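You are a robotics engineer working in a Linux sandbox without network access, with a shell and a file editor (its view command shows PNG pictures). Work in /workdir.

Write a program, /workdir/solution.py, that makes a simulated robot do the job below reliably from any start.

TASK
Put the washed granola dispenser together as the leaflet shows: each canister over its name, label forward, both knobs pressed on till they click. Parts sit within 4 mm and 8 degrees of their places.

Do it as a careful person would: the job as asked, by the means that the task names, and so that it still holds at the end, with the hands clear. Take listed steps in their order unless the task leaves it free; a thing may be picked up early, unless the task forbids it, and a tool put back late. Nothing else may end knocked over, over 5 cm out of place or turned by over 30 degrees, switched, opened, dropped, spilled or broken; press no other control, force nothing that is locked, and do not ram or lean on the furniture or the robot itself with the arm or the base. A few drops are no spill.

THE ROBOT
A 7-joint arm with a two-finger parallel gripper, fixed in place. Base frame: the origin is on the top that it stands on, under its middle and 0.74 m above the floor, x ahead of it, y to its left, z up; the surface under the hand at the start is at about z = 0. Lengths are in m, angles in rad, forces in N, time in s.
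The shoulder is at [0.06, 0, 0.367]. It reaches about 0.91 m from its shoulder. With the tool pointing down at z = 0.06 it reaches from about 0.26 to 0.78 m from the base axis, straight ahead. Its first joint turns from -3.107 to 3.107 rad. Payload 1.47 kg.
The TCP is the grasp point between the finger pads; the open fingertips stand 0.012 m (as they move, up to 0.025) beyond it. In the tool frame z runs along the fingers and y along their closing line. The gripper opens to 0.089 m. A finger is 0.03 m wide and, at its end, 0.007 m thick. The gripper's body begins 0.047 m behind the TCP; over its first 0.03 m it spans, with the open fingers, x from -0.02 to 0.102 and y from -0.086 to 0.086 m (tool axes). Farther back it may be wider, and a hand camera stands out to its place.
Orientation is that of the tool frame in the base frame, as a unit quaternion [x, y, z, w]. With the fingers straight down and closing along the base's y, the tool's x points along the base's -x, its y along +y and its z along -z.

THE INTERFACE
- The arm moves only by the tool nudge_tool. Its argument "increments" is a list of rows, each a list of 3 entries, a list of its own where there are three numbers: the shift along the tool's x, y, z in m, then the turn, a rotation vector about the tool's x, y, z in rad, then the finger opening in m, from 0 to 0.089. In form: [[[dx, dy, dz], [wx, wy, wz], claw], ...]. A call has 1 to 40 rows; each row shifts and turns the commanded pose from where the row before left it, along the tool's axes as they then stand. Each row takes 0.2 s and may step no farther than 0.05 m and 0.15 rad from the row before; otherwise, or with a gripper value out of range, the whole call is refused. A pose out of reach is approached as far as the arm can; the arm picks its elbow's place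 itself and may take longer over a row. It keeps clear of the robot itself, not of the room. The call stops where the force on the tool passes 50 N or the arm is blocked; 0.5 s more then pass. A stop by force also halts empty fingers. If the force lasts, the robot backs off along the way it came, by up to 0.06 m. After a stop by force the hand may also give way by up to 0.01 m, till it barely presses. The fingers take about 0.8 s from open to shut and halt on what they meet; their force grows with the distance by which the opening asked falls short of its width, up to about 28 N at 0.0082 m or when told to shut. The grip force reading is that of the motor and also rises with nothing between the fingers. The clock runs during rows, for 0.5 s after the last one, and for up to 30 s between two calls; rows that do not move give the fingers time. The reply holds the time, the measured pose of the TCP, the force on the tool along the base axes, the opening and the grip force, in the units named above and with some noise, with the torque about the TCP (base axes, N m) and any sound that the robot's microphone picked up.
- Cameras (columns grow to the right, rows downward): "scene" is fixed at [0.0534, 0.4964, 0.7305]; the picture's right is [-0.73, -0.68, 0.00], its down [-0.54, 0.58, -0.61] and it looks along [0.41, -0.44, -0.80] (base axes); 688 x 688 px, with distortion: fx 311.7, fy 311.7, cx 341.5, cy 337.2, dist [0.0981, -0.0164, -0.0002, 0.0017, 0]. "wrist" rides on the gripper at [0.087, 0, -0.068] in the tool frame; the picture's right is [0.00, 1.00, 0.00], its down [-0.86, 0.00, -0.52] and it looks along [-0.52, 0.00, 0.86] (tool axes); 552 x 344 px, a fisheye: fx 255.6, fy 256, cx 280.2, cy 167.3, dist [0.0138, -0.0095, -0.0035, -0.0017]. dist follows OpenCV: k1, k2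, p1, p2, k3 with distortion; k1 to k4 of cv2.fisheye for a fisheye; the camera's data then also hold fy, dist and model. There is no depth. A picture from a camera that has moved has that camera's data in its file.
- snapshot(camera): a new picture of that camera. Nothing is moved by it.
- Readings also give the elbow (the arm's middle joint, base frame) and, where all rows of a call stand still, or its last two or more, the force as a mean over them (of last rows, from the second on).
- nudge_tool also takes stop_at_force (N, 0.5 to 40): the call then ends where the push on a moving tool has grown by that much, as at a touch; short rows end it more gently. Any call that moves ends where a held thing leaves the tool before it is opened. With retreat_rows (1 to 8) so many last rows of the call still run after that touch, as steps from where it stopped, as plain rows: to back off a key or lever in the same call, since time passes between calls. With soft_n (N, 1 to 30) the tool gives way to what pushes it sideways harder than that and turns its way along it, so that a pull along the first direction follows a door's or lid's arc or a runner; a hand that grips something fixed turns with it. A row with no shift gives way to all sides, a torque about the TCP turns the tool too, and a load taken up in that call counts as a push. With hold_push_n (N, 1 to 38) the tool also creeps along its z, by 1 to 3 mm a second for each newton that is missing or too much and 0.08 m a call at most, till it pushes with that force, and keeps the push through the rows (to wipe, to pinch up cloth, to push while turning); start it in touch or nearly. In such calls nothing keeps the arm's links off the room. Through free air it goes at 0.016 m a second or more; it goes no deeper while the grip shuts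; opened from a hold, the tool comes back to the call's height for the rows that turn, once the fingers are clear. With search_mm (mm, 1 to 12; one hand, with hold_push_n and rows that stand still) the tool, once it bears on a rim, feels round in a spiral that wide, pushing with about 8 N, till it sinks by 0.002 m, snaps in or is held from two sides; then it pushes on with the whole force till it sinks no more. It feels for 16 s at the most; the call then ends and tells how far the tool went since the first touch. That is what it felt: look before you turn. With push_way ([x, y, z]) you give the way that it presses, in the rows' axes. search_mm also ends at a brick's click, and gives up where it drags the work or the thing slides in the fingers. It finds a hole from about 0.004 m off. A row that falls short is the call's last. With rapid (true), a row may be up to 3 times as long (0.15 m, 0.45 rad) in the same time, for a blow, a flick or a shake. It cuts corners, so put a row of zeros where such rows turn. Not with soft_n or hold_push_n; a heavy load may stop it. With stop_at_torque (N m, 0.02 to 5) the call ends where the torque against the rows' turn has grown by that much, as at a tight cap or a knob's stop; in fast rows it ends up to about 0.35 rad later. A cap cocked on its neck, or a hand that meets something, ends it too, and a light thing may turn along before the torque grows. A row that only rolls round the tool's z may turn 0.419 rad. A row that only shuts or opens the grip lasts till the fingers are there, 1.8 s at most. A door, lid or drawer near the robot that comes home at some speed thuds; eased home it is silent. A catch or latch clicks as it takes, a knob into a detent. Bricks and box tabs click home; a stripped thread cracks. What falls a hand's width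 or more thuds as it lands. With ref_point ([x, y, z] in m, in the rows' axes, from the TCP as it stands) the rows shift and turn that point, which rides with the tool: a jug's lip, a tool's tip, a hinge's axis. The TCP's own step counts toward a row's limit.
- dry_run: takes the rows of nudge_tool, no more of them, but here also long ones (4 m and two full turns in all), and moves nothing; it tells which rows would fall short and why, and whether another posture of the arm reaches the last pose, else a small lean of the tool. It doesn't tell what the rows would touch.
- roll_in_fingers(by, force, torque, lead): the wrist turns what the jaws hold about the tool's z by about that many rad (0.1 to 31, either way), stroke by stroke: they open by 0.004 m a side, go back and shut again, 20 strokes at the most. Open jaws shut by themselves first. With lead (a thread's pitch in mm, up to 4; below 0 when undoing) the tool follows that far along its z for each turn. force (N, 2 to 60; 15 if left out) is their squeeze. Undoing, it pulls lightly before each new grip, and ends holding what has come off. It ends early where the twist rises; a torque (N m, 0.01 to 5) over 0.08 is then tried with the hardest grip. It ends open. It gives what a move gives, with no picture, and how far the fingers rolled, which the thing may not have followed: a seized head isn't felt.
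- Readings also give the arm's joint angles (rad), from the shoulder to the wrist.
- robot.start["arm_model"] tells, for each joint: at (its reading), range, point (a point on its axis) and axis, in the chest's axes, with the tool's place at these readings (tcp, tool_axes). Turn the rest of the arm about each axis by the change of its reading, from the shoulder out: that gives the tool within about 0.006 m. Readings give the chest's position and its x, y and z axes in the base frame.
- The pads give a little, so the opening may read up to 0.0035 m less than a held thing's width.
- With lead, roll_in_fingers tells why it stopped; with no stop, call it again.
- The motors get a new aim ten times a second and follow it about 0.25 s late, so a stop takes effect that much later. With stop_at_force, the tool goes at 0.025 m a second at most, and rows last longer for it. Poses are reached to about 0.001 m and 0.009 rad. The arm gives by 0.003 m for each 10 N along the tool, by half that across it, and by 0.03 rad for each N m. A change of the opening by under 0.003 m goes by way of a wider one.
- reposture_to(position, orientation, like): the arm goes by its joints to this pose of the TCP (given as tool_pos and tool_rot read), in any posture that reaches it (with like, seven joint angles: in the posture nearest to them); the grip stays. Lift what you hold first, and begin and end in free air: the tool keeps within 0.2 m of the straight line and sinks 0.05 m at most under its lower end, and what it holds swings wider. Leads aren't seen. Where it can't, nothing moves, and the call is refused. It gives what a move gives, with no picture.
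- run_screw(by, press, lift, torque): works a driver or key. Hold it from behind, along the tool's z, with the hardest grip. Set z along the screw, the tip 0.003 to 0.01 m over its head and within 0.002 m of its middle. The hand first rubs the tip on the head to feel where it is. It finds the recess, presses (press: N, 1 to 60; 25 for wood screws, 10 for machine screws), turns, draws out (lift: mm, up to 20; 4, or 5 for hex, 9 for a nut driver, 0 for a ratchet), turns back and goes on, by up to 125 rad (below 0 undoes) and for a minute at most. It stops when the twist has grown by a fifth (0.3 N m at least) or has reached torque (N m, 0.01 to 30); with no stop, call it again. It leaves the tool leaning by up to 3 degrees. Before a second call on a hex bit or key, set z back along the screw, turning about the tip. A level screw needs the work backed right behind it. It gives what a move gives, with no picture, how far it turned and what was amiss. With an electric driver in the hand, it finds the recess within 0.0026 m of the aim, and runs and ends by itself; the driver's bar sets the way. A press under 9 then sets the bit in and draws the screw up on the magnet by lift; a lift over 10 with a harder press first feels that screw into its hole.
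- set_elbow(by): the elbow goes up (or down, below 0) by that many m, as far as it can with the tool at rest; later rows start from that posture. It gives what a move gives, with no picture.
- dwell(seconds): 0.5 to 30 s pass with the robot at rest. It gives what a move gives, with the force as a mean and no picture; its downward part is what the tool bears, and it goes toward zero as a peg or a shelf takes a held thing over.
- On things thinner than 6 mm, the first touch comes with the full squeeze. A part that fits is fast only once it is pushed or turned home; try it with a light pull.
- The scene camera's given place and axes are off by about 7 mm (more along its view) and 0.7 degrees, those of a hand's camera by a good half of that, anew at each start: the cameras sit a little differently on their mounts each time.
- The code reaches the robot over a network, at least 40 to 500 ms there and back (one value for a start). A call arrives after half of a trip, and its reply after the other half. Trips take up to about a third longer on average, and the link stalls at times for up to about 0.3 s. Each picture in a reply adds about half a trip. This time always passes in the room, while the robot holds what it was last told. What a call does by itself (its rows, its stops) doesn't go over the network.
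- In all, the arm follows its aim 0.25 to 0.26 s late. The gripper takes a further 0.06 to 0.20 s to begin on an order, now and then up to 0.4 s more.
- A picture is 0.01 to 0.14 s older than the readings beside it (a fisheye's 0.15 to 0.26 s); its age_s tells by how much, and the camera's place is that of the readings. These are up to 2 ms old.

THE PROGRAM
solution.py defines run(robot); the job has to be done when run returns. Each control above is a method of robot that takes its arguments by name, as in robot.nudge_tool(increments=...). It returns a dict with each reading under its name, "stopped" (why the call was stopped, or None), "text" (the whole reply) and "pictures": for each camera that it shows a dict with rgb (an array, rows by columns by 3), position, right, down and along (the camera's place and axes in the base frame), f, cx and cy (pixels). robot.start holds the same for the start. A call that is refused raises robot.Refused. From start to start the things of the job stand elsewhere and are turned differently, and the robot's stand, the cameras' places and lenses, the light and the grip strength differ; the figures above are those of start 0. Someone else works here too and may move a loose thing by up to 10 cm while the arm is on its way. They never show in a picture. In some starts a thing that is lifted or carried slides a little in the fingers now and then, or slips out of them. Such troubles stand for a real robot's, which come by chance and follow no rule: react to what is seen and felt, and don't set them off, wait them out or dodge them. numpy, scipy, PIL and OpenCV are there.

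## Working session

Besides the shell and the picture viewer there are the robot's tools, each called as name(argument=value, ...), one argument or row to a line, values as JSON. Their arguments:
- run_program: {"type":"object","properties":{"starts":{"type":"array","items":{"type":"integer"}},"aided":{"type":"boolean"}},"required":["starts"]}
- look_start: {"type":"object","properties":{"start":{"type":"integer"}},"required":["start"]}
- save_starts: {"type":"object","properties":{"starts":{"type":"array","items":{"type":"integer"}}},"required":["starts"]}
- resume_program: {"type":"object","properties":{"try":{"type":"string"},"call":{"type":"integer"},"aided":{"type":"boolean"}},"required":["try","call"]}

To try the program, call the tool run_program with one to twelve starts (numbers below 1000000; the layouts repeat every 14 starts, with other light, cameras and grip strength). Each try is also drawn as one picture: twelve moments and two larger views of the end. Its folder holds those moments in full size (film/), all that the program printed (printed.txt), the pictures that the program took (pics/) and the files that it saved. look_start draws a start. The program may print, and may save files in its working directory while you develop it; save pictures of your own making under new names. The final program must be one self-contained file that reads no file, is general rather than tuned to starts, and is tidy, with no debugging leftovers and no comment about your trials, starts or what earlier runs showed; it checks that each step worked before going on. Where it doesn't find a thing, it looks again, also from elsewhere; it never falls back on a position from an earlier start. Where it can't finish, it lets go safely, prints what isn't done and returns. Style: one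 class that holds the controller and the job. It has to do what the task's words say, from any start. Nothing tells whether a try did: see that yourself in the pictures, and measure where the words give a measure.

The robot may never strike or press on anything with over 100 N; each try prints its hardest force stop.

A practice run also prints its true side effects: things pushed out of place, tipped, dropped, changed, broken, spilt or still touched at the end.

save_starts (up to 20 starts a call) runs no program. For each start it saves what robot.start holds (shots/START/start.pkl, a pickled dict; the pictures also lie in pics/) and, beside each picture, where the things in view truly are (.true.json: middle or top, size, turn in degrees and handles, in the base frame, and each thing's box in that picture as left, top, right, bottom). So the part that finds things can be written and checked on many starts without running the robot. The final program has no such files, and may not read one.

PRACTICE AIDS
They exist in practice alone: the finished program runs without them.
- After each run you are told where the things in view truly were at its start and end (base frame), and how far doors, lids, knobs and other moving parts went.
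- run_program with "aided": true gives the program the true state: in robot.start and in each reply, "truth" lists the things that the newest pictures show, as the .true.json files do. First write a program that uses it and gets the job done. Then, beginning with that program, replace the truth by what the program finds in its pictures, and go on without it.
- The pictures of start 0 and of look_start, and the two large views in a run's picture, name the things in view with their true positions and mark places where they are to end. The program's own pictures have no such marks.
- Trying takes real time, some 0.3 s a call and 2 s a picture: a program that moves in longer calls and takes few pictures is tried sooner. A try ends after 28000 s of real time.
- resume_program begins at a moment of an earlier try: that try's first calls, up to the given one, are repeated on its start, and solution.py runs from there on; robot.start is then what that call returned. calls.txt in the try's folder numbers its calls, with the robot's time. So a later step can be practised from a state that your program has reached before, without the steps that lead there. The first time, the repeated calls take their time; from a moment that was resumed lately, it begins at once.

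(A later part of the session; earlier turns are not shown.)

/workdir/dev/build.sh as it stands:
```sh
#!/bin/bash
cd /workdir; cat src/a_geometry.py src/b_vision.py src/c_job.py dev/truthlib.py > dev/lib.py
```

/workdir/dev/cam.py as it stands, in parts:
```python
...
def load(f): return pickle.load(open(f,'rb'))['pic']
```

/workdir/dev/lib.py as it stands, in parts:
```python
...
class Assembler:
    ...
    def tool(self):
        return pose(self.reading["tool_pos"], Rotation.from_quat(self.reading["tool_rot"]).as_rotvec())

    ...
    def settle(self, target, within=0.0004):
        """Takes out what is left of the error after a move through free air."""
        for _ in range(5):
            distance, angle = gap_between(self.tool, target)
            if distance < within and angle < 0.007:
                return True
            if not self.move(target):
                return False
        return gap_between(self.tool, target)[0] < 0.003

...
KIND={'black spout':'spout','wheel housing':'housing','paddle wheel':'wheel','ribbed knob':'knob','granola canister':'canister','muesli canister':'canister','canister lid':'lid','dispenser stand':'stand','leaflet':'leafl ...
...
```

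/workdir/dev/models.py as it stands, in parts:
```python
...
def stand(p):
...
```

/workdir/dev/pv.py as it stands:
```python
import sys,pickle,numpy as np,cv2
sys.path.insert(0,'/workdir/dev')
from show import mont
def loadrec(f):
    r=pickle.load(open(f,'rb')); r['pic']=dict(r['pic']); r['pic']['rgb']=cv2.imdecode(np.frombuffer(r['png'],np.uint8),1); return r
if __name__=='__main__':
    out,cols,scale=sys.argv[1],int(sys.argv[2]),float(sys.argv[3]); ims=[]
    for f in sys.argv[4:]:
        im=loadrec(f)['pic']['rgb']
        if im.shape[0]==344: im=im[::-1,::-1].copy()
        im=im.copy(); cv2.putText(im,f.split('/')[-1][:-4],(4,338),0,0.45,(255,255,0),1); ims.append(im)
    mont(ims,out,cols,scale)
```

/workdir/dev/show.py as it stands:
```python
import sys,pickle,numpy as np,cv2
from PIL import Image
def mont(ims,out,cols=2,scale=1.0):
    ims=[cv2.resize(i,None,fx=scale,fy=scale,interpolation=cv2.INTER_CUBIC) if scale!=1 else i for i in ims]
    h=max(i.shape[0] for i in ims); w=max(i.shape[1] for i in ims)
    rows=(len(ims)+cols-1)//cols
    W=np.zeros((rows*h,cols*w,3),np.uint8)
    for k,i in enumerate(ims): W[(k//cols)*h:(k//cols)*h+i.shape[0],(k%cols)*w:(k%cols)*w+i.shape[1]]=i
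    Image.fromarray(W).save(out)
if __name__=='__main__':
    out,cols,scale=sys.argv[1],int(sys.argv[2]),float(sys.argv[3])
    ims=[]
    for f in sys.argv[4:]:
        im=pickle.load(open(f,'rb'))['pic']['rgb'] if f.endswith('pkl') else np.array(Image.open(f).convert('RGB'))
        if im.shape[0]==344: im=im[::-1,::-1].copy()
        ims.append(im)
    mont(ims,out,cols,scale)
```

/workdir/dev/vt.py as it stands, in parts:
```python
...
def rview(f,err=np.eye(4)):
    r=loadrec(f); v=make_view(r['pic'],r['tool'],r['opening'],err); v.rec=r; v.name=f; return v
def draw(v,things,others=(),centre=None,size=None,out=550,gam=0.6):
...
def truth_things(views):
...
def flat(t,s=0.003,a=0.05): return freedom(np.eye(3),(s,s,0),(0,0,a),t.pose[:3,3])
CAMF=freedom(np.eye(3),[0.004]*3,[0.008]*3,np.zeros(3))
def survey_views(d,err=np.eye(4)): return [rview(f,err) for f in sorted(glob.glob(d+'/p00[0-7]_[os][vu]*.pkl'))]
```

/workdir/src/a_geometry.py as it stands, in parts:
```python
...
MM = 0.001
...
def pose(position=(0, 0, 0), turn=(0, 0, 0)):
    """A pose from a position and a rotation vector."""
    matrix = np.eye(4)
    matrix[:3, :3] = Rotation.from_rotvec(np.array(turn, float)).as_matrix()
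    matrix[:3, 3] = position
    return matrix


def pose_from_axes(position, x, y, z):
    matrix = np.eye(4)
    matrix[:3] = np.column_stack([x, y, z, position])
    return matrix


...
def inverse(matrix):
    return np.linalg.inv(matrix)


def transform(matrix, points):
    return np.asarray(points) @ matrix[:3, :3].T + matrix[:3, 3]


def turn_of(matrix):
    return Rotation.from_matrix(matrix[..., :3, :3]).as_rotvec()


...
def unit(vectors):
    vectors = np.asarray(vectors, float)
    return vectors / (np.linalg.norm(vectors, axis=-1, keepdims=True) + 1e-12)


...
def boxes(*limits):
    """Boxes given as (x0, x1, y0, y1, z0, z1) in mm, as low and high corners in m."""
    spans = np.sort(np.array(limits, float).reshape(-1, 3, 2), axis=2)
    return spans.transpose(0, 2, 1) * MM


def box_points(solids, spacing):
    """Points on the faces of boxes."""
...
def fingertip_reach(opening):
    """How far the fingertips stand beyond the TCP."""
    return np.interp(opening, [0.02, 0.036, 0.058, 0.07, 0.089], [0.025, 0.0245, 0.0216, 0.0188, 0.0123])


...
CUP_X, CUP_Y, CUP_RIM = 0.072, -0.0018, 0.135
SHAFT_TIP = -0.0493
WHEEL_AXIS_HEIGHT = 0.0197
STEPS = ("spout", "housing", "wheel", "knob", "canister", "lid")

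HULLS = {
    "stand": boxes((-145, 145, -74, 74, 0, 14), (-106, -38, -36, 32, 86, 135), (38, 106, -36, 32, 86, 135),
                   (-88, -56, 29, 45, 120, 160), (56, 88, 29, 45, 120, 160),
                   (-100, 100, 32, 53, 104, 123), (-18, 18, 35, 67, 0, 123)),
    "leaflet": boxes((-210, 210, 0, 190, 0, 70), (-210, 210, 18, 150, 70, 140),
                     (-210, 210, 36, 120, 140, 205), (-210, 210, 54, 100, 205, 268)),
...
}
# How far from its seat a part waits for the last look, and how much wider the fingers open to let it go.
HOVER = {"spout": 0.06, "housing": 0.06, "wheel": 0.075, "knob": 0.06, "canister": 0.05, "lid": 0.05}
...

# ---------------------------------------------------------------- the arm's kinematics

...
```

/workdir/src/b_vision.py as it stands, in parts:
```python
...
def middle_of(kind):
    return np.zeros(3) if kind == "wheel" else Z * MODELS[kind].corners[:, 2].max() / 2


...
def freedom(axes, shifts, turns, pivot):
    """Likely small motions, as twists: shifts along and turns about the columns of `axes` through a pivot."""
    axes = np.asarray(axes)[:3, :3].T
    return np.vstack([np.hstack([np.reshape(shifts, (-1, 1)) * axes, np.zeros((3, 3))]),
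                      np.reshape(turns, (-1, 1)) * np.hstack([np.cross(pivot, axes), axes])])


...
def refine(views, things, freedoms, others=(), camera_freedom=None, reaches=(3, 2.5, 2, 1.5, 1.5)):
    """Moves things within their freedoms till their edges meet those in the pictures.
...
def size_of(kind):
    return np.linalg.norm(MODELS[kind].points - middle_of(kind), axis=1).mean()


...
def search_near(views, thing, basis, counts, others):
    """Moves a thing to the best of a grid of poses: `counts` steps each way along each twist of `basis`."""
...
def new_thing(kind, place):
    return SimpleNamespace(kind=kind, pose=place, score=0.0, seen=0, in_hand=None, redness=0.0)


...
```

```bash
cd /workdir/dev; cat > t3.py <<'E'
from vt import *
HE=pickle.load(open('he.pkl','rb'))
CEN=dict(spout=[0,0,.0192],housing=[0,0,.025],wheel=[0,-.0099,0],knob=[0,0,.0108],canister=[0,0,.0676],lid=[0,0,.0152])
def held_fit(v,kind,in_hand):
    out=[]
    for counts in (None,(8,0,8,0,6,0)):
        t=new_thing(kind,v.tool@in_hand); piv=transform(v.tool,Z*0.012)
        if counts: search_near([v],t,freedom(v.tool,(.0015,0,.0015),(0,.022,0),piv),counts,[])
        refine([v],[t],[freedom(v.tool,(.002,.0003,.002),(.004,.03,.006),piv)],reaches=(3,3,2.5,2,1.5))
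        out.append(t)
    return out
for d in [d for d in sorted(HE) if '012' in d][int(sys.argv[1])::2]:
    for f in sorted(glob.glob(d+'/p*_[he][eon][lvt]*.pkl')):
        r=pickle.load(open(f,'rb'))
        if not r['held']: continue
        kind,ih=r['held']; v=rview(f,HE[d]); c0=transform(v.tool@ih,CEN[kind]); T=[t for t in r['truth'] if KIND[t['name']]==kind]
        if not T: continue
        t=min(T,key=lambda t:np.linalg.norm(t['centre']-c0)); 
        if np.linalg.norm(t['centre']-c0)>0.03: continue
        t0=time.time(); a,b=held_fit(v,kind,ih); e=lambda x:1000*(transform(x.pose,CEN[kind])-t['centre'])@v.tool[:3,:3]
        print(kind,d[-2:],f.split('/')[-1][1:9],'prior',np.round(1000*(c0-t['centre'])@v.tool[:3,:3],1),'ref %.2f'%a.score,np.round(e(a),1),'srch %.2f'%b.score,np.round(e(b),1),'n',b.seen,'turn',np.round(np.degrees(turn_of(inverse(v.tool)@b.pose@inverse(ih))),1),'tilt',t['tilt'])
E
(python t3.py 0 > o0.txt & python t3.py 1 > o1.txt; wait); cat o0.txt o1.txt | sort > o2.txt; wc -l o2.txt; for k in spout housing wheel; do grep ^$k o2.txt | grep -v held | awk 'NR%2==0' | cut -d' ' -f2- | tr -s ' '; echo; done
```

```text
229 o2.txt
21 012_entr prior [ 0.1 -0.3 -0. ] ref 0.33 [-0.4 0.2 -0.4] srch 0.43 [-0.7 0.5 -1.3] n 318 turn [-0.1 0.2 0.1] tilt 0
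21 019_entr prior [-0.1 -0.2 0. ] ref 0.39 [-1. 0.1 -0.7] srch 0.40 [-1.4 0.1 -0.6] n 278 turn [-0. -1.1 0.1] tilt 0
22 012_entr prior [ 0.3 0.3 -0.3] ref 0.32 [-1.6 0.3 2.2] srch 0.34 [ -3.1 0.6 -14. ] n 262 turn [-0. 7.9 -0. ] tilt 0
22 021_entr prior [-0.8 -0.5 0.1] ref 0.39 [-3.4 -0.1 1.6] srch 0.34 [-0.2 -0.5 -8.9] n 329 turn [ 0. -9.1 -0. ] tilt 0
23 012_entr prior [-0.1 0.1 -0.4] ref 0.42 [ 0.1 -0.1 -0.6] srch 0.40 [ 0.2 -0.1 -1.3] n 301 turn [0.1 1.6 0.1] tilt 0
23 021_entr prior [-0.6 0.3 -0.7] ref 0.37 [-1.2 0.2 0.2] srch 0.42 [-11.7 0.3 -4.2] n 332 turn [-0. -4.7 -0.1] tilt 0
24 012_entr prior [ 0.1 0.2 -0.2] ref 0.45 [-0. 0.7 -0.6] srch 0.40 [-4.3 0.5 -9.8] n 285 turn [0. 4.5 0. ] tilt 0
24 019_entr prior [-0.7 0. -0.3] ref 0.40 [-1.1 0.1 -0.5] srch 0.43 [ 2.9 0.2 -6. ] n 329 turn [-0. -0.4 0.1] tilt 0
25 017_entr prior [-0.1 -0.4 0.2] ref 0.34 [ 0.1 -0.5 0.1] srch 0.40 [-1.4 -0.2 -1. ] n 308 turn [-0. 0.1 0.1] tilt 0
26 012_entr prior [ 0.5 -0.2 -1.2] ref 0.31 [ 1.3 0.1 -1.9] srch 0.35 [-2.5 0.1 -8.7] n 320 turn [-0.1 -5.3 -0.1] tilt 4
27 012_entr prior [ 0. -0.4 -0.2] ref 0.47 [-0.8 0.1 -0.4] srch 0.38 [-4.1 -0.3 -9.4] n 328 turn [ 0. -6.1 -0.1] tilt 0
31 012_entr prior [ 1. 0.1 -0.6] ref 0.47 [ 1.3 0.8 -1.2] srch 0.48 [-11.6 0. -3.9] n 322 turn [-0. -4.2 -0.1] tilt 0
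31 019_entr prior [ 0.4 0.4 -0.2] ref 0.35 [-0.6 0.3 0.9] srch 0.36 [ 1.2 0.5 -9.1] n 331 turn [-0. -7.9 0.1] tilt 0
32 012_entr prior [-0.2 0. -0.3] ref 0.52 [-0.1 0.8 -0.5] srch 0.45 [ 2.7 0.3 -10.8] n 331 turn [-0. -8.1 0.1] tilt 0
32 021_entr prior [ 1.1 0.2 -0.2] ref 0.54 [-0.2 0.5 -0.7] srch 0.53 [-0.2 0.5 -0.7] n 368 turn [ 0. 0.5 -0.2] tilt 0

21 026_entr prior [-0.4 0.3 -0.5] ref 0.72 [-1.1 0.6 -1.4] srch 0.72 [-1.2 0.6 -1.4] n 314 turn [ 0.2 0.4 -0.1] tilt 0
21 033_entr prior [-0.3 0.2 -1.1] ref 0.71 [-1. 0.9 -1.5] srch 0.71 [-1. 0.9 -1.5] n 314 turn [0. 0.2 0.1] tilt 0
22 028_entr prior [ 0.7 -0.4 -0.6] ref 0.47 [ 1.6 0.3 -2.4] srch 0.49 [-2. 0.4 0.3] n 174 turn [ 0.1 -0.2 0.3] tilt 0
22 035_entr prior [ 0.4 -0.6 -1. ] ref 0.64 [-0.2 0.8 -1.1] srch 0.68 [-1. 0.8 -0.9] n 309 turn [ 0. -0.2 0.1] tilt 0
23 028_entr prior [-0.1 -0.3 0.7] ref 0.70 [ 0.1 -0.1 0. ] srch 0.70 [ 0.1 -0.1 0. ] n 282 turn [0. 0.3 0.2] tilt 0
23 035_entr prior [ 0.2 -0.6 0.6] ref 0.70 [-0.1 -0.4 0.1] srch 0.70 [-0.1 -0.4 0. ] n 294 turn [-0.1 0.4 -0. ] tilt 0
24 026_entr prior [0.2 0.5 0.4] ref 0.60 [-1.1 1.2 0.5] srch 0.67 [-1.6 1.2 -0. ] n 282 turn [ 0. -0.2 -0. ] tilt 0
24 033_entr prior [-0.9 0.4 0.7] ref 0.49 [-0.3 1.4 0.1] srch 0.52 [ 4.8 0.4 -5.5] n 218 turn [ 0. 2.5 -0.1] tilt 0
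25 024_entr prior [ 0. 0. -0.2] ref 0.70 [-0.3 -0. -0.3] srch 0.70 [-0.3 -0. -0.3] n 328 turn [-0. 0.4 0.1] tilt 0
27 024_entr prior [-0. -0.2 -0.9] ref 0.60 [-1.2 -0.4 -0.8] srch 0.64 [-1.3 -0.4 -2. ] n 285 turn [-0. -0.1 -0.2] tilt 0
31 026_entr prior [-0.5 0.1 -0.5] ref 0.76 [-0.2 1.5 -0.1] srch 0.68 [-0.1 1.5 -0.2] n 282 turn [-0. 0.2 0. ] tilt 0
31 033_entr prior [ 0.2 -0.3 -1.1] ref 0.79 [-0. 1. -0.4] srch 0.68 [ 0.1 0.9 -0.5] n 292 turn [-0.2 0.3 0.2] tilt 0
32 028_entr prior [0.7 0.6 0.3] ref 0.74 [ 0.2 1.3 -0.4] srch 0.74 [ 0.2 1.3 -0.4] n 273 turn [-0.1 -0.2 -0.3] tilt 0
32 035_entr prior [-0.6 0.3 -0. ] ref 0.77 [-1. 0.4 0. ] srch 0.77 [-1. 0.4 0. ] n 313 turn [0.1 0. 0.1] tilt 0

21 040_entr prior [1.2 0.2 0.5] ref 0.53 [ 2. 0.6 -0.7] srch 0.68 [-0.4 0.6 -0.7] n 182 turn [0. 0.3 0.1] tilt 90
21 047_entr prior [0.8 0.2 0.1] ref 0.00 [0.8 0.2 0.1] srch 0.00 [0.8 0.2 0.1] n 0 turn [0. 0. 0.] tilt 90
22 042_entr prior [-0.5 0.1 0.5] ref 0.00 [-0.5 0.1 0.5] srch 0.00 [-0.5 0.1 0.5] n 0 turn [-0. 0. -0.] tilt 90
22 049_entr prior [-0.3 -0.1 -0.2] ref 0.43 [-0.7 0.1 0.1] srch 0.48 [10.2 0.4 3.8] n 190 turn [ 0.1 -2. 0.1] tilt 90
23 042_entr prior [-0.2 0.3 -0.1] ref 0.61 [0.2 0.6 0.3] srch 0.61 [0.2 0.6 0.3] n 185 turn [-0. 0.1 0.1] tilt 90
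24 040_entr prior [-1.2 -0.2 -0.5] ref 0.00 [-1.2 -0.2 -0.5] srch 0.00 [-1.2 -0.2 -0.5] n 0 turn [0. 0. 0.] tilt 89
24 047_entr prior [-0.1 -0.5 -0.3] ref 0.00 [-0.1 -0.5 -0.3] srch 0.00 [-0.1 -0.5 -0.3] n 0 turn [-0. -0. 0.] tilt 90
25 031_entr prior [-0.3 -0.2 -2.4] ref 0.00 [-0.3 -0.2 -2.4] srch 0.00 [-0.3 -0.2 -2.4] n 0 turn [ 0. 0. -0.] tilt 86
27 031_entr prior [-0.7 -0.5 0.1] ref 0.00 [-0.7 -0.5 0.1] srch 0.00 [-0.7 -0.5 0.1] n 0 turn [-0. 0. -0.] tilt 90
31 040_entr prior [-0.2 -0.3 -0.8] ref 0.00 [-0.2 -0.3 -0.8] srch 0.00 [-0.2 -0.3 -0.8] n 0 turn [ 0. 0. -0.] tilt 90
31 047_entr prior [-0.7 0. 0. ] ref 0.47 [-0.3 0.1 0.7] srch 0.52 [ 8.3 0. -8.6] n 188 turn [-0. -7. 0.] tilt 90
32 042_entr prior [-0.8 -0.3 0.3] ref 0.00 [-0.8 -0.3 0.3] srch 0.00 [-0.8 -0.3 0.3] n 0 turn [0. 0. 0.] tilt 90
32 049_entr prior [ 0.2 -0. 0.7] ref 0.64 [-0.6 0.3 0. ] srch 0.68 [-0.7 0.3 0.1] n 184 turn [-0. 0.3 0. ] tilt 90
```

```bash
cd /workdir/dev; cat > t4.py <<'E'
from vt import *
HE=pickle.load(open('he.pkl','rb')); ims=[]
for a in sys.argv[1:]:
    s,n=a.split(':'); d='../runs/012_start'+s; d=[k for k in HE if k.endswith('012_start'+s)][0]; v=rview(glob.glob(d+'/p%03d_*'%int(n))[0],HE[d]); kind,ih=v.rec['held']; t=new_thing(kind,v.tool@ih)
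    c=transform(t.pose,middle_of(kind)); sz=3.6*size_of(kind)
    ims+=[draw(v,[],centre=c,size=sz,out=400,gam=0.45),draw(v,[t],centre=c,size=sz,out=400,gam=0.45)]
mont(ims,'../v/a.png',4,1)
E
python t4.py 22:12 22:21 23:21 31:12 24:33 22:49
```

```text
(no output)
```

View /workdir/v/a.png

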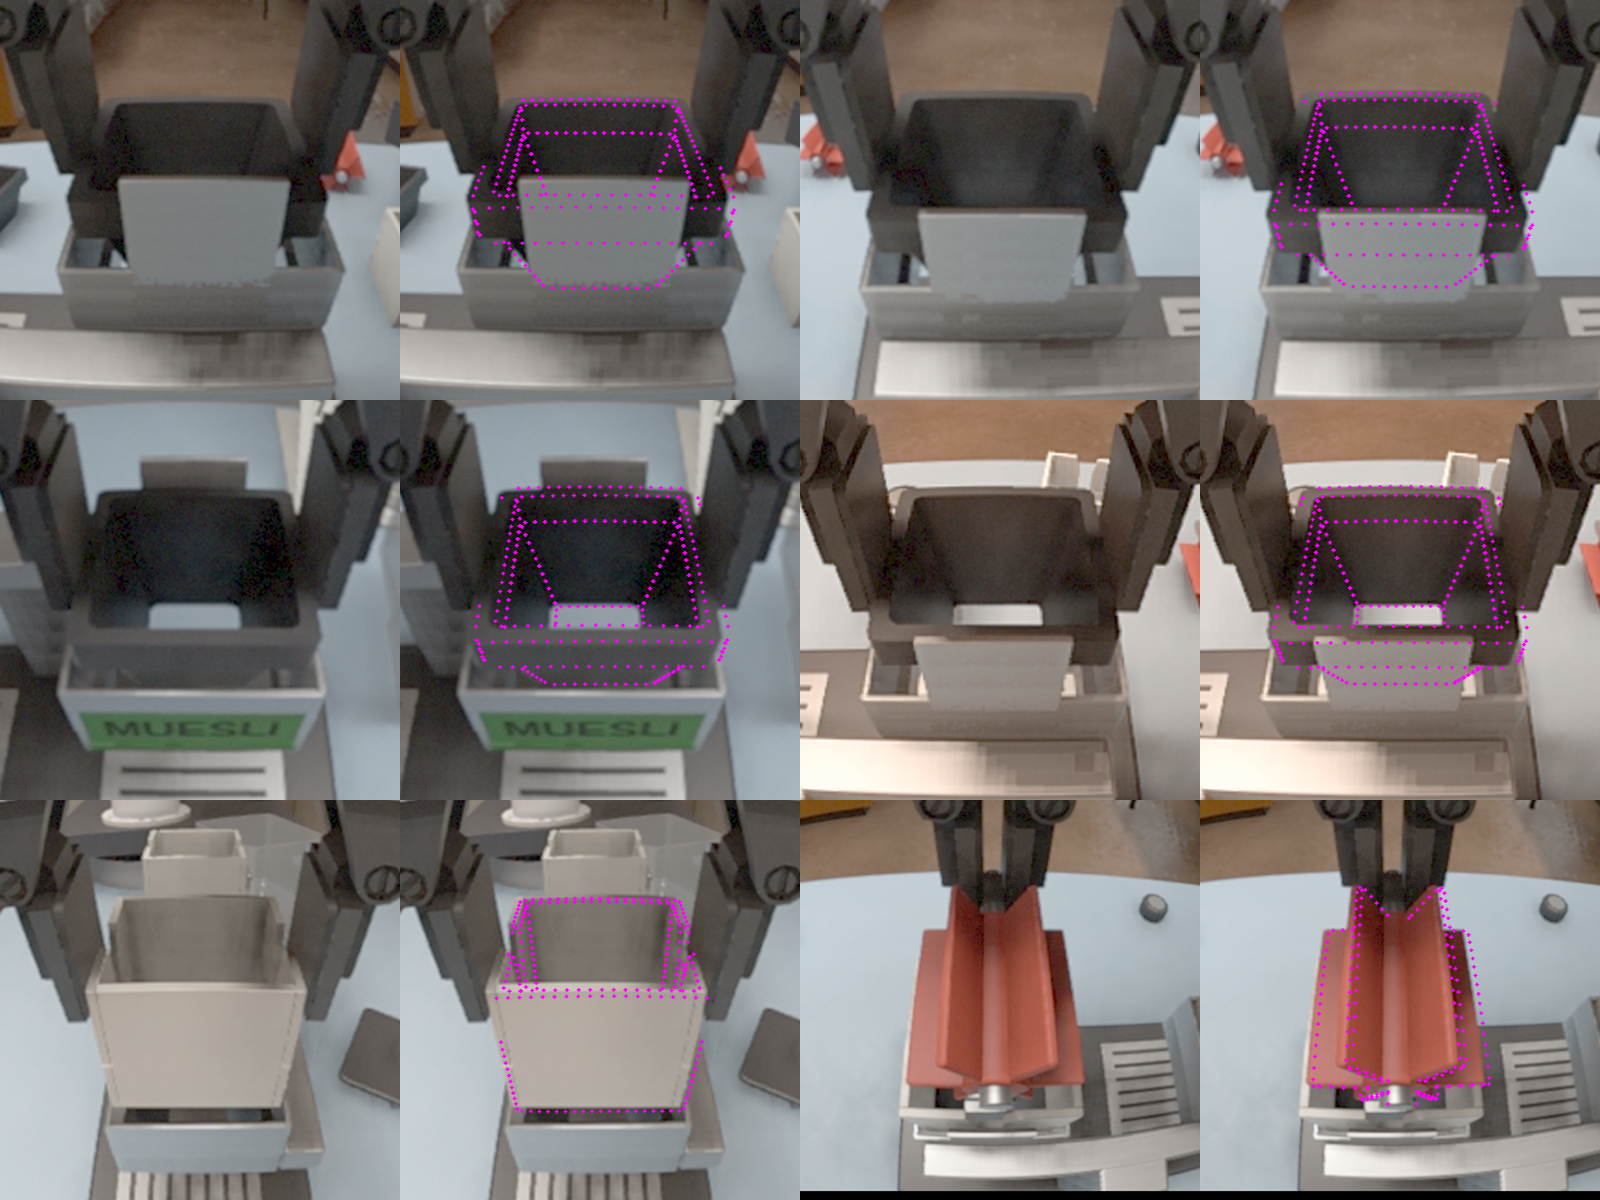

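```bash
cd /workdir/dev; cat > t5.py <<'E'
from vt import *
HE=pickle.load(open('he.pkl','rb')); H2={}
for d in [d for d in sorted(HE) if '012' in d]:
    V=survey_views(d,HE[d]); st=[t for t in truth_things(V) if t.kind=='stand'][0]; p0=st.pose.copy()
    C=[rview(f,HE[d]) for f in sorted(glob.glob(d+'/p*_done_[shwk]*.pkl')+glob.glob(d+'/p*_hover_[sk]*.pkl'))]
    E=HE[d]@refine(V+C,[st],[flat(st)],camera_freedom=CAMF,reaches=(4,4,3,2.5,2,1.5,1.5))
    H2[d]=E; D=inverse(HE[d])@E; print(d[-2:],len(C),'%.2f'%st.score,1000*D[:3,3],1000*turn_of(D),'stand',1000*(st.pose-p0)[:2,3])
pickle.dump(H2,open('he2.pkl','wb'))
E
python t5.py; sed -i "s/he.pkl/he2.pkl/; s/counts,\[\])/counts,O)/; s/piv)\],reaches/piv)],O,reaches/; s/def held_fit(v,kind,in_hand):/def held_fit(v,kind,in_hand):\n    O=[new_thing(k,p) for k,p,c in v.rec['things'] if k=='stand']/" t3.py; (python t3.py 0 > o0.txt & python t3.py 1 > o1.txt; wait); cat o0.txt o1.txt | sort > o2.txt; cat > sm.py <<'E'
import re,numpy as np,collections
R=collections.defaultdict(list)
for l in open('o2.txt'):
    w=l.split(); a=[np.array(x.split(),float) for x in re.findall(r'\[(.*?)\]',l)]; sc=[float(x) for x in re.findall(r'(?:ref|srch) (\S+)',l)]
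    if sc[0]==0: continue
    R[w[0],w[2][4:]].append((a[1],a[2],sc,a[0]))
    if np.abs(a[2]).max()>1.7 and w[2][4:]!='entr': print(re.sub(' +',' ',l.strip()))
for k,v in R.items():
    e=np.array([x[1] for x in v]); g=np.abs(e).max(1)<2.5
    print(k,len(v),'bad',(~g).sum(),'mean',e[g].mean(0).round(2),'sd',e[g].std(0).round(2),'score',np.percentile([x[2][1] for x in v],[0,50,100]).round(2))
E
python sm.py
```

```text
21 12 0.71 [-0.38 -0.54  0.2 ] [-1.04  0.62 -0.04] stand [-0.01  0.42]
22 12 0.70 [-1.22 -0.78  0.27] [-1.24  2.4  -0.18] stand [0.24 0.63]
23 9 0.71 [-1.23 -0.21  0.2 ] [-0.24  2.2  -0.37] stand [-0.77  0.72]
24 12 0.72 [-1.47 -1.32  0.38] [-2.16  2.98 -0.16] stand [-0.68  0.73]
25 6 0.71 [-0.07 -0.95  0.02] [-1.44  0.07 -0.96] stand [ 0.06 -0.49]
26 2 0.71 [-0.54 -0.58  1.02] [-2.24 -0.42 -0.63] stand [ 0.96 -0.7 ]
27 6 0.70 [-0.03 -1.08  0.55] [-2.48  0.83  0.43] stand [-0.75 -0.19]
31 12 0.77 [-1.01  0.11  0.01] [-0.38  1.97  0.63] stand [0.81 0.66]
32 12 0.73 [-0.7  -0.47 -0.05] [-0.77  1.21  0.34] stand [-0.19  0.28]
knob 21 052_held prior [-0.3 -0.1 -0.6] ref 0.67 [-0.2 -0.8 -0.3] srch 0.51 [-3.3 -0.1 3.7] n 64 turn [-0. 5. -0.] tilt 0
knob 21 059_held prior [-1.6 -0. -0.3] ref 0.63 [-0.7 -0.1 -0.8] srch 0.63 [ 1.9 -0.1 -5.1] n 86 turn [-0. -1.3 0. ] tilt 0
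knob 22 054_held prior [-0.4 -0.2 -0.8] ref 0.49 [ 0.9 -0.1 -1.5] srch 0.43 [-2.4 -0.2 0.7] n 82 turn [ 0. -4.9 -0. ] tilt 0
knob 22 055_hove prior [-0.2 0.4 -0.6] ref 0.50 [ 1.9 0.4 -3.1] srch 0.50 [ 1.9 0.4 -3.1] n 84 turn [ 0. -1.8 -0. ] tilt 90
knob 23 048_hove prior [-0.6 -0.4 -1.4] ref 0.60 [-1.1 0.1 -1. ] srch 0.48 [-5. -0.2 4.7] n 58 turn [-0. 7.4 -0. ] tilt 90
knob 24 052_held prior [-0.2 -0. -0.5] ref 0.48 [-0.2 0.1 -1.1] srch 0.57 [ 5.5 -0. -8.6] n 67 turn [ 0. 1.8 -0.1] tilt 0
knob 24 053_hove prior [-0.1 0.4 -0.4] ref 0.53 [ 1.4 0.3 -2.1] srch 0.54 [ 2.2 0.3 -2.8] n 86 turn [-0. 2.4 0. ] tilt 90
knob 24 060_hove prior [ 0.1 -0.1 -0.3] ref 0.66 [-0.9 0.1 -0.3] srch 0.57 [-2.1 0.1 2.7] n 60 turn [-0. 5.5 -0. ] tilt 90
knob 25 036_held prior [-1. 0.2 -0.7] ref 0.53 [ 0.2 0.4 -2.3] srch 0.52 [ 0. 0.4 -2.1] n 86 turn [-0. -2.4 0.1] tilt 0
knob 25 037_hove prior [-0.7 0.5 -0.3] ref 0.51 [ 0.6 0.5 -1.6] srch 0.50 [ 1.1 0.5 -2.1] n 88 turn [-0. 2. 0.] tilt 90
knob 27 037_hove prior [ 1.6 0.2 -0.9] ref 0.46 [-0.1 0. -0.3] srch 0.50 [ 1.4 0.2 -2.1] n 81 turn [ 0. 2. -0.1] tilt 90
knob 31 060_hove prior [1.1 0.4 1.8] ref 0.50 [0.5 0.3 0.8] srch 0.65 [-1.8 0. 2.1] n 57 turn [-0. 5.8 0.1] tilt 90
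knob 32 054_held prior [-1. 0.3 -0.4] ref 0.59 [ 0.1 0.6 -1.2] srch 0.54 [ 2.6 0.4 -4.2] n 86 turn [ 0. -0.3 -0. ] tilt 1
knob 32 055_hove prior [-0.7 -0.6 -0.1] ref 0.50 [ 1.4 -0.5 -2.3] srch 0.50 [ 1.4 -0.5 -2.3] n 85 turn [ 0. -0.8 -0. ] tilt 90
knob 32 061_held prior [ 0.3 0.3 -0. ] ref 0.55 [ 0.5 0.5 -0.4] srch 0.52 [ 2.8 0.4 -4.3] n 87 turn [-0. -0.7 0.1] tilt 0
lid 22 089_held prior [ 0.2 -0.4 -0.5] ref 0.57 [-0.3 -0.2 -0.6] srch 0.63 [-3. -0.5 1.5] n 215 turn [ 0.2 0.3 -0.3] tilt 0
lid 25 050_held prior [-0.2 -0.5 0.7] ref 0.70 [-0.7 -0.4 2.1] srch 0.70 [-0.7 -0.4 2.1] n 162 turn [ 0. -0. -0.2] tilt 0
spout 26 011_hove prior [-3.2 -0.3 -3.3] ref 0.37 [-0.9 -0.8 -5.4] srch 0.38 [-1.9 0.1 -8.8] n 321 turn [-0. -4.2 0. ] tilt 4
('canister', 'held') 14 bad 0 mean [-0.26 -0.22 -0.2 ] sd [0.65 0.52 0.63] score [0.48 0.54 0.62]
('canister', 'hove') 14 bad 0 mean [-0.14 -0.01 -0.36] sd [0.73 0.43 0.4 ] score [0.51 0.54 0.67]
('canister', 'entr') 14 bad 0 mean [-0.36  0.19 -0.14] sd [0.54 0.46 0.67] score [0.48 0.56 0.65]
('housing', 'held') 14 bad 0 mean [-0.21  0.04 -0.32] sd [0.53 0.56 0.38] score [0.66 0.71 0.78]
('housing', 'hove') 14 bad 0 mean [-0.28  0.04 -0.23] sd [0.54 0.44 0.57] score [0.68 0.76 0.83]
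('housing', 'entr') 14 bad 0 mean [-0.38  0.06 -0.28] sd [0.5  0.6  0.52] score [0.67 0.73 0.82]
('knob', 'held') 13 bad 5 mean [ 0.08  0.02 -0.78] sd [1.   0.27 0.99] score [0.43 0.57 0.73]
('knob', 'hove') 13 bad 4 mean [ 0.26 -0.06 -0.59] sd [1.06 0.3  1.49] score [0.48 0.54 0.66]
('knob', 'entr') 13 bad 7 mean [ 0.15 -0.35 -1.12] sd [0.78 0.31 1.39] score [0.48 0.55 0.67]
('lid', 'held') 7 bad 1 mean [-0.08 -0.17  0.22] sd [0.66 0.33 0.88] score [0.62 0.71 0.78]
('lid', 'hove') 7 bad 0 mean [-0.63  0.37  0.26] sd [0.97 0.43 0.91] score [0.53 0.69 0.77]
('lid', 'entr') 7 bad 0 mean [-1.23 -0.1   0.61] sd [0.85 0.51 0.9 ] score [0.49 0.64 0.72]
('spout', 'held') 16 bad 0 mean [-0.02  0.27 -0.38] sd [0.61 0.36 0.34] score [0.48 0.51 0.56]
('spout', 'hove') 15 bad 1 mean [ 0.06  0.32 -0.34] sd [0.53 0.45 0.47] score [0.38 0.52 0.57]
('spout', 'entr') 15 bad 10 mean [-0.3   0.26 -0.24] sd [0.35 0.48 0.29] score [0.35 0.44 0.54]
('wheel', 'held') 5 bad 0 mean [ 0.2   0.16 -0.16] sd [0.24 0.57 0.31] score [0.59 0.66 0.71]
('wheel', 'hove') 5 bad 0 mean [-0.08  0.08  0.2 ] sd [0.23 0.45 0.24] score [0.63 0.68 0.7 ]
('wheel', 'entr') 5 bad 0 mean [ 0.    0.14 -0.18] sd [0.24 0.37 0.6 ] score [0.58 0.65 0.68]
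```

```bash
cd /workdir/dev; sed -i 's/he.pkl/he2.pkl/' t4.py; python t4.py 22:55 23:48 32:55 31:60 22:62 21:53 22:90 25:50
```

```text
(no output)
```

View /workdir/v/a.png

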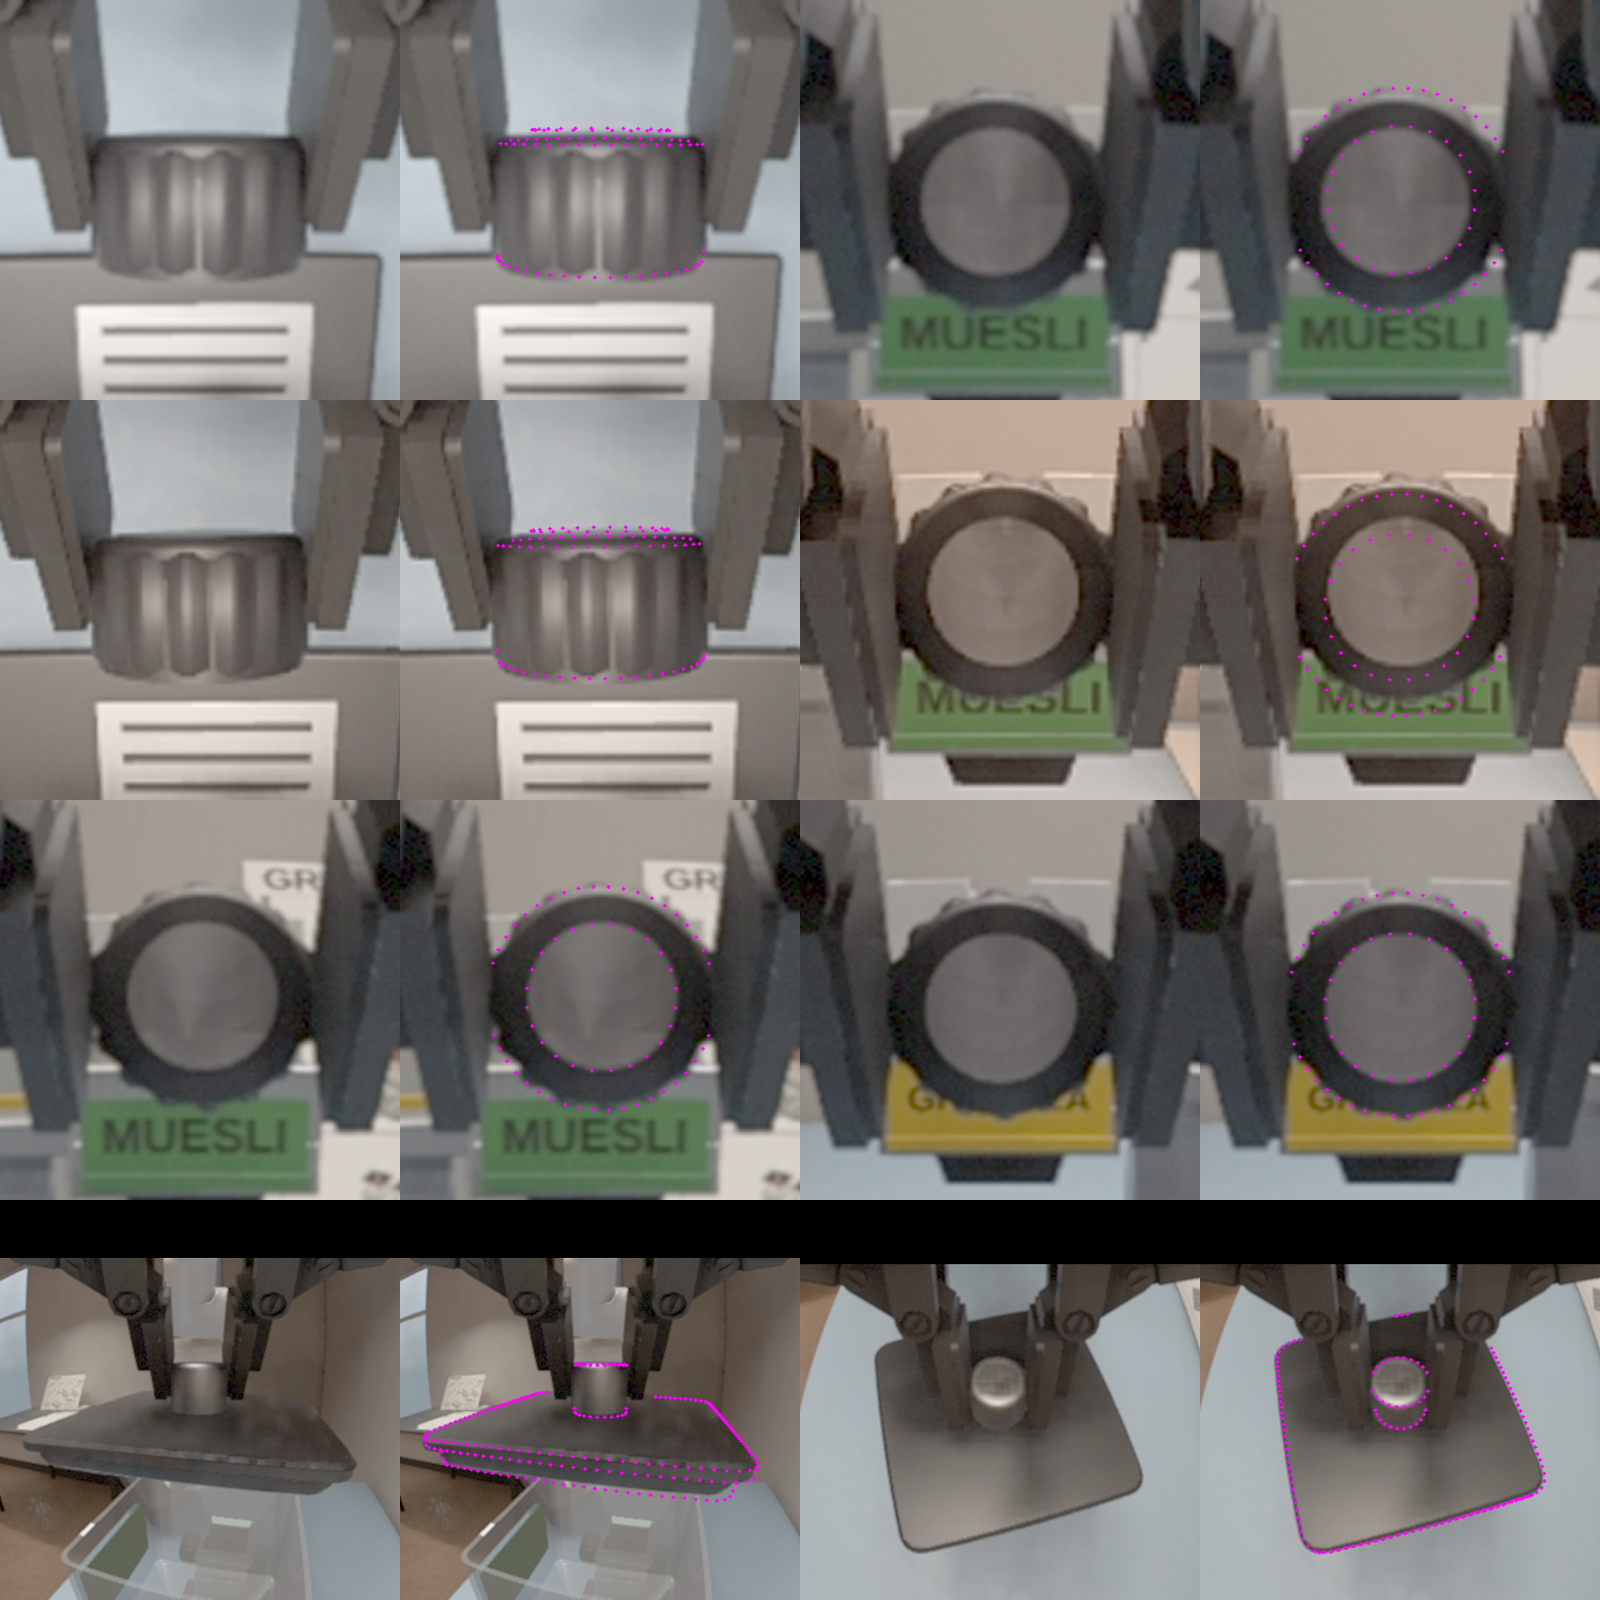

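```bash
cd /workdir
cp -r src src_old; python - <<'E'
s=open('src/a_geometry.py').read()
a=s.index('# How far from its seat a part waits'); b=s.index("# ---------------------------------------------------------------- the arm's kinematics")
new='''# How far from its seat a part is measured in the fingers, and from where it feels its way in.
HOVER = {"spout": 0.055, "housing": 0.06, "wheel": 0.075, "knob": 0.055, "canister": 0.05, "lid": 0.05}
ENTRY = {"spout": 0.006, "housing": 0.016, "wheel": 0.05, "knob": 0.021, "canister": 0.016, "lid": 0.013}
# How much wider than a part the fingers are when they come to it, and when they leave it on the stand.
SLACK, RELEASE = 0.024, 0.013


# ---------------------------------------------------------------- grasps

APPROACHES = np.radians(np.arange(-176, 180, 8))
PAD_SHIFTS, PAD_DEPTHS = np.arange(-30, 31, 2) * MM, np.arange(-12, 41) * MM
CAMERA_IN_TOOL = np.array([0.087, 0, -0.068])


def patch(*rectangles):
    """Points that fill rectangles (x0, x1, z0, z1) in mm, in the plane y = 0."""
    return box_points(boxes(*[(x0, x1, 0, 0, z0, z1) for x0, x1, z0, z1 in rectangles]), 0.002)


def grip_site(kind, heading, centre, width, faces, barred=(), floors=(), cost=0.0):
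    """A place where the fingers can pinch a part, with the worth of each approach, shift and depth.

    Its frame lies at `centre` in the part's, turned by `heading`; the fingers close along its y on
    `faces` and keep out of `barred`. On the stand they stay over `floors` (normal, height). In mm."""
    frame = pose(np.array(centre) * MM, Z * np.radians(heading))
    face, bars = (patch(*spans) - Z * centre[2] * MM if spans else np.zeros((0, 3)) for spans in (faces, barred))
    outline = transform(inverse(frame), box_points(HULLS[kind], 0.006))
    weight = np.exp(-0.5 * (np.linalg.norm(face, axis=1) / 0.016) ** 2)
    z = np.column_stack([np.sin(APPROACHES), 0 * APPROACHES, -np.cos(APPROACHES)])
    x, worth = np.cross(Y, z), []
    for across, along in zip(x, z):
        aside, behind = zip(*[(np.abs(points @ across - PAD_SHIFTS[:, None]), PAD_DEPTHS[:, None] - points @ along)
                              for points in (face, bars, outline)])
        cover = np.clip(1.5 - aside[0] / 0.01, 0, 1) * weight @ np.clip(behind[0] / 0.01, 0, 1).T
        blocked = (1.0 * (aside[1] < 0.0165) @ (behind[1] > -0.0015).T
                   + 1.0 * (aside[2] < 0.018) @ (behind[2] > 0.04).T + (behind[2] > 0.058).any(axis=1))
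        worth.append(cover * (blocked == 0))
    worth = np.array(worth) / np.max(worth) - 3 * np.abs(PAD_SHIFTS)[:, None] - 3 * np.maximum(PAD_DEPTHS - 0.01, 0)
    return SimpleNamespace(frame=frame, width=width * MM, x=x, z=z, worth=worth, cost=cost,
                           floors=[np.array([*normal, -height * MM]) for normal, height in floors])


GRIP_SITES = {
    "spout": [grip_site("spout", 0, (0, 0, 33), 58, [(-26, 26, 28.5, 38.4)], floors=[(Z, 23)])],
    "housing": [grip_site("housing", 90, (0, 0, 33), 58, [(-29, 29, 0, 50)], floors=[(Z, 17)]),
                grip_site("housing", 0, (0, 0, 33), 58, [(-29, -8, 0, 50), (8, 29, 0, 50)], floors=[(Z, 37)], cost=0.5)],
    "wheel": [grip_site("wheel", 90, (0, -33, 0), 8, [(-16, 7, 0, 0)], [(8, 58, -22, 22)], [(-Y, 31.5), (Z, -12.5)])],
    "knob": [grip_site("knob", 0, (0, 0, 10), 35, [(0, 0, 2, 18)], floors=[(Z, 2)])],
    "canister": [grip_site("canister", 90 * k, (x, y, 118), 3, [(-42, 42, 70, 135)], [(-54, -44, 60, 135), (44, 54, 60, 135)])
                 for k, (x, y) in enumerate(((0, 51), (51, 0), (0, -51), (-51, 0)))]
    + [grip_site("canister", 90 * k, (0, 0, 6), 64, [(-31, 31, 0, 12)], [(-52, 52, 19, 70)], [(Z, 50)]) for k in (0, 1)],
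    "lid": [grip_site("lid", heading, (0, 0, 21), 22, [(0, 0, 12, 29)], [(-75, 75, 0, 12.5)])
            for heading in (0, 22.5, 45, 67.5)],
}


def table_under(place):
    """The plane that the fingers must stay over, in the frame of a part at a pose."""
    return place[2] - (0, 0, 0, 0.002)


def grasps_at(site, floors):
    """The best grasp (the tool's pose in the part's frame, cost) for each approach that stays over some planes."""
    worth = site.worth
    for floor in floors:
        normal, offset = (floor @ site.frame)[:3], (floor @ site.frame)[3]
        across, along = (site.x @ normal)[:, None, None], (site.z @ normal)[:, None, None]
        lowest = (offset + across * PAD_SHIFTS[:, None] + along * PAD_DEPTHS - 0.015 * np.abs(across)
                  - 0.045 * np.maximum(along, 0) - abs(normal[1]) * (site.width + SLACK + 0.014) / 2)
        worth = np.where((lowest > -1e-4) & (along < 0.45), worth, 0)
    found = []
    for x, z, values in zip(site.x, site.z, worth):
        shift, depth = np.unravel_index(values.argmax(), values.shape)
        tcp = x * PAD_SHIFTS[shift] + z * (PAD_DEPTHS[depth] - fingertip_reach(site.width))
        for flip in (1, -1) if values.max() > 0.06 else ():
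            found.append((site.frame @ pose_from_axes(tcp, flip * x, flip * Y, z),
                          site.cost + 3 * (1 - values.max()) ** 2))
    return found


def fitting_cost(kind, grasp):
    """How ill a grasp suits the fitting: the hand should stand upright and the camera see the part."""
    lean = np.arccos(np.clip(-grasp[2, 2], -1, 1))
    overhead = unit(transform(grasp, CAMERA_IN_TOOL) - Z * HULLS[kind][..., 2].max() / 2)[2]
    if kind == "knob":
        return 2 * (1 - overhead)
    if kind == "wheel":
        return 2 * (lean - 0.15) ** 2 + (8 if grasp[1, 0] < 0 else 0)
    return 1.5 * lean ** 2 + 4 * max(0.5 - overhead, 0)


'''
s=s[:a]+new+s[b:]
s=s.replace('''    return gap_between''','''    return gap_between''')
s=s.replace('''def turn_of(matrix):''','''def transform_each(matrices, points):
    """The same points at each of many poses."""
    return points @ matrices[:, :3, :3].transpose(0, 2, 1) + matrices[:, None, :3, 3]


def turn_of(matrix):''')
s=s.replace('SHAFT_TIP = -0.0493\nWHEEL_AXIS_HEIGHT = 0.0197\n','TABLE_HALF_X, TABLE_HALF_Y = 0.65, 0.348\n')
open('src/a_geometry.py','w').write(s)
s=open('dev/truthlib.py').read()
s=s.replace('WHEEL_AXIS_HEIGHT','0.0197'); open('dev/truthlib.py','w').write(s)
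E
cat > dev/t3.py <<'E'
import time; t0=time.time()
exec(open('/workdir/src/a_geometry.py').read()); print(time.time()-t0)
np.set_printoptions(precision=0,suppress=True,linewidth=170)
for kind in STEPS:
    for site in GRIP_SITES[kind][:2 if kind=='housing' else 1]:
        G=grasps_at(site,site.floors+[table_under(pose((0,0,0.0197 if kind=='wheel' else 0)))]); print(kind,len(G))
        for g,c in G[::2][len(G)//4::2]:
            print('  lean %d'%np.degrees(np.arccos(-g[2,2])),'tip',1000*transform(g,Z*fingertip_reach(site.width)),'cost %.2f %.2f'%(c,fitting_cost(kind,g)),end=';')
        print()
site=GRIP_SITES['spout'][0]
print([(int(np.degrees(np.arccos(g[2,2]))),round(c,2)) for g,c in grasps_at(site,[table_under(pose((0,0,0.0384),X*np.pi))])[::2]])
E
python dev/t3.py
```

```text
1.8552436828613281
spout 54
  lean 0 tip [ 0.  0. 23.] cost 0.26 0.00;  lean 15 tip [ 2.  0. 27.] cost 0.73 0.12;  lean 32 tip [ 6.  0. 31.] cost 1.25 1.10;  lean 48 tip [ 8.  0. 34.] cost 1.45 2.70;  lean 64 tip [11.  0. 37.] cost 1.15 4.64;  lean 80 tip [ 8.  0. 38.] cost 0.43 6.82;  lean 96 tip [ 9.  0. 44.] cost 0.56 9.04;
housing 58
  lean 0 tip [ 0.  0. 17.] cost 0.09 0.00;  lean 15 tip [ 0.  6. 21.] cost 0.20 0.15;  lean 32 tip [ 0. 10. 25.] cost 0.27 1.43;  lean 48 tip [ 0.  5. 28.] cost 0.35 3.10;  lean 64 tip [ 0.  6. 32.] cost 0.38 4.96;  lean 80 tip [ 0.  8. 34.] cost 0.22 7.10;  lean 96 tip [ 0.  9. 38.] cost 0.21 9.24;  lean 112 tip [ 0.  3. 49.] cost 0.86 11.27;
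housing 30
  lean 0 tip [14.  0. 37.] cost 2.55 0.00;  lean 15 tip [-4.  0. 41.] cost 2.94 0.12;  lean 72 tip [ 2.  0. 51.] cost 3.15 5.38;  lean 88 tip [11.  0. 53.] cost 2.66 7.80;
wheel 32
  lean 48 tip [ -0. -41.  -0.] cost 2.36 8.95;  lean 64 tip [ -0. -38.   3.] cost 1.94 9.87;  lean 80 tip [ -0. -35.   2.] cost 0.79 11.11;  lean 96 tip [ -0. -34.   8.] cost 0.83 4.65;
knob 58
  lean 0 tip [0. 0. 2.] cost 0.32 0.61;  lean 15 tip [5. 0. 6.] cost 0.79 0.99;  lean 32 tip [ 9.  0. 10.] cost 1.04 1.46;  lean 48 tip [11.  0. 13.] cost 1.18 2.00;  lean 64 tip [12.  0. 15.] cost 0.97 2.57;  lean 80 tip [12.  0. 18.] cost 0.85 3.10;  lean 96 tip [15.  0. 22.] cost 0.90 3.56;  lean 112 tip [13.  0. 33.] cost 2.56 3.84;
canister 34
  lean 0 tip [ 0. 51. 95.] cost 0.00 0.00;  lean 15 tip [  7.  51. 101.] cost 0.06 0.12;  lean 32 tip [ 10.  51. 109.] cost 0.22 0.47;  lean 48 tip [ 11.  51. 119.] cost 0.80 1.61;  lean 64 tip [  8.  51. 132.] cost 2.32 3.02;
lid 46
  lean 0 tip [ 0.  0. 14.] cost 0.00 0.00;  lean 15 tip [ 5.  0. 18.] cost 0.26 0.12;  lean 32 tip [ 9.  0. 22.] cost 0.48 1.17;  lean 48 tip [10.  0. 26.] cost 0.80 2.79;  lean 64 tip [14.  0. 27.] cost 0.56 4.80;  lean 80 tip [10.  0. 29.] cost 0.32 6.91;
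[(4, np.float64(1.97)), (11, np.float64(2.38)), (20, np.float64(2.64)), (76, np.float64(2.65)), (84, np.float64(2.23)), (92, np.float64(2.18)), (92, np.float64(2.18)), (84, np.float64(2.23)), (76, np.float64(2.65)), (20, np.float64(2.64)), (11, np.float64(2.38)), (4, np.float64(1.97))]
```

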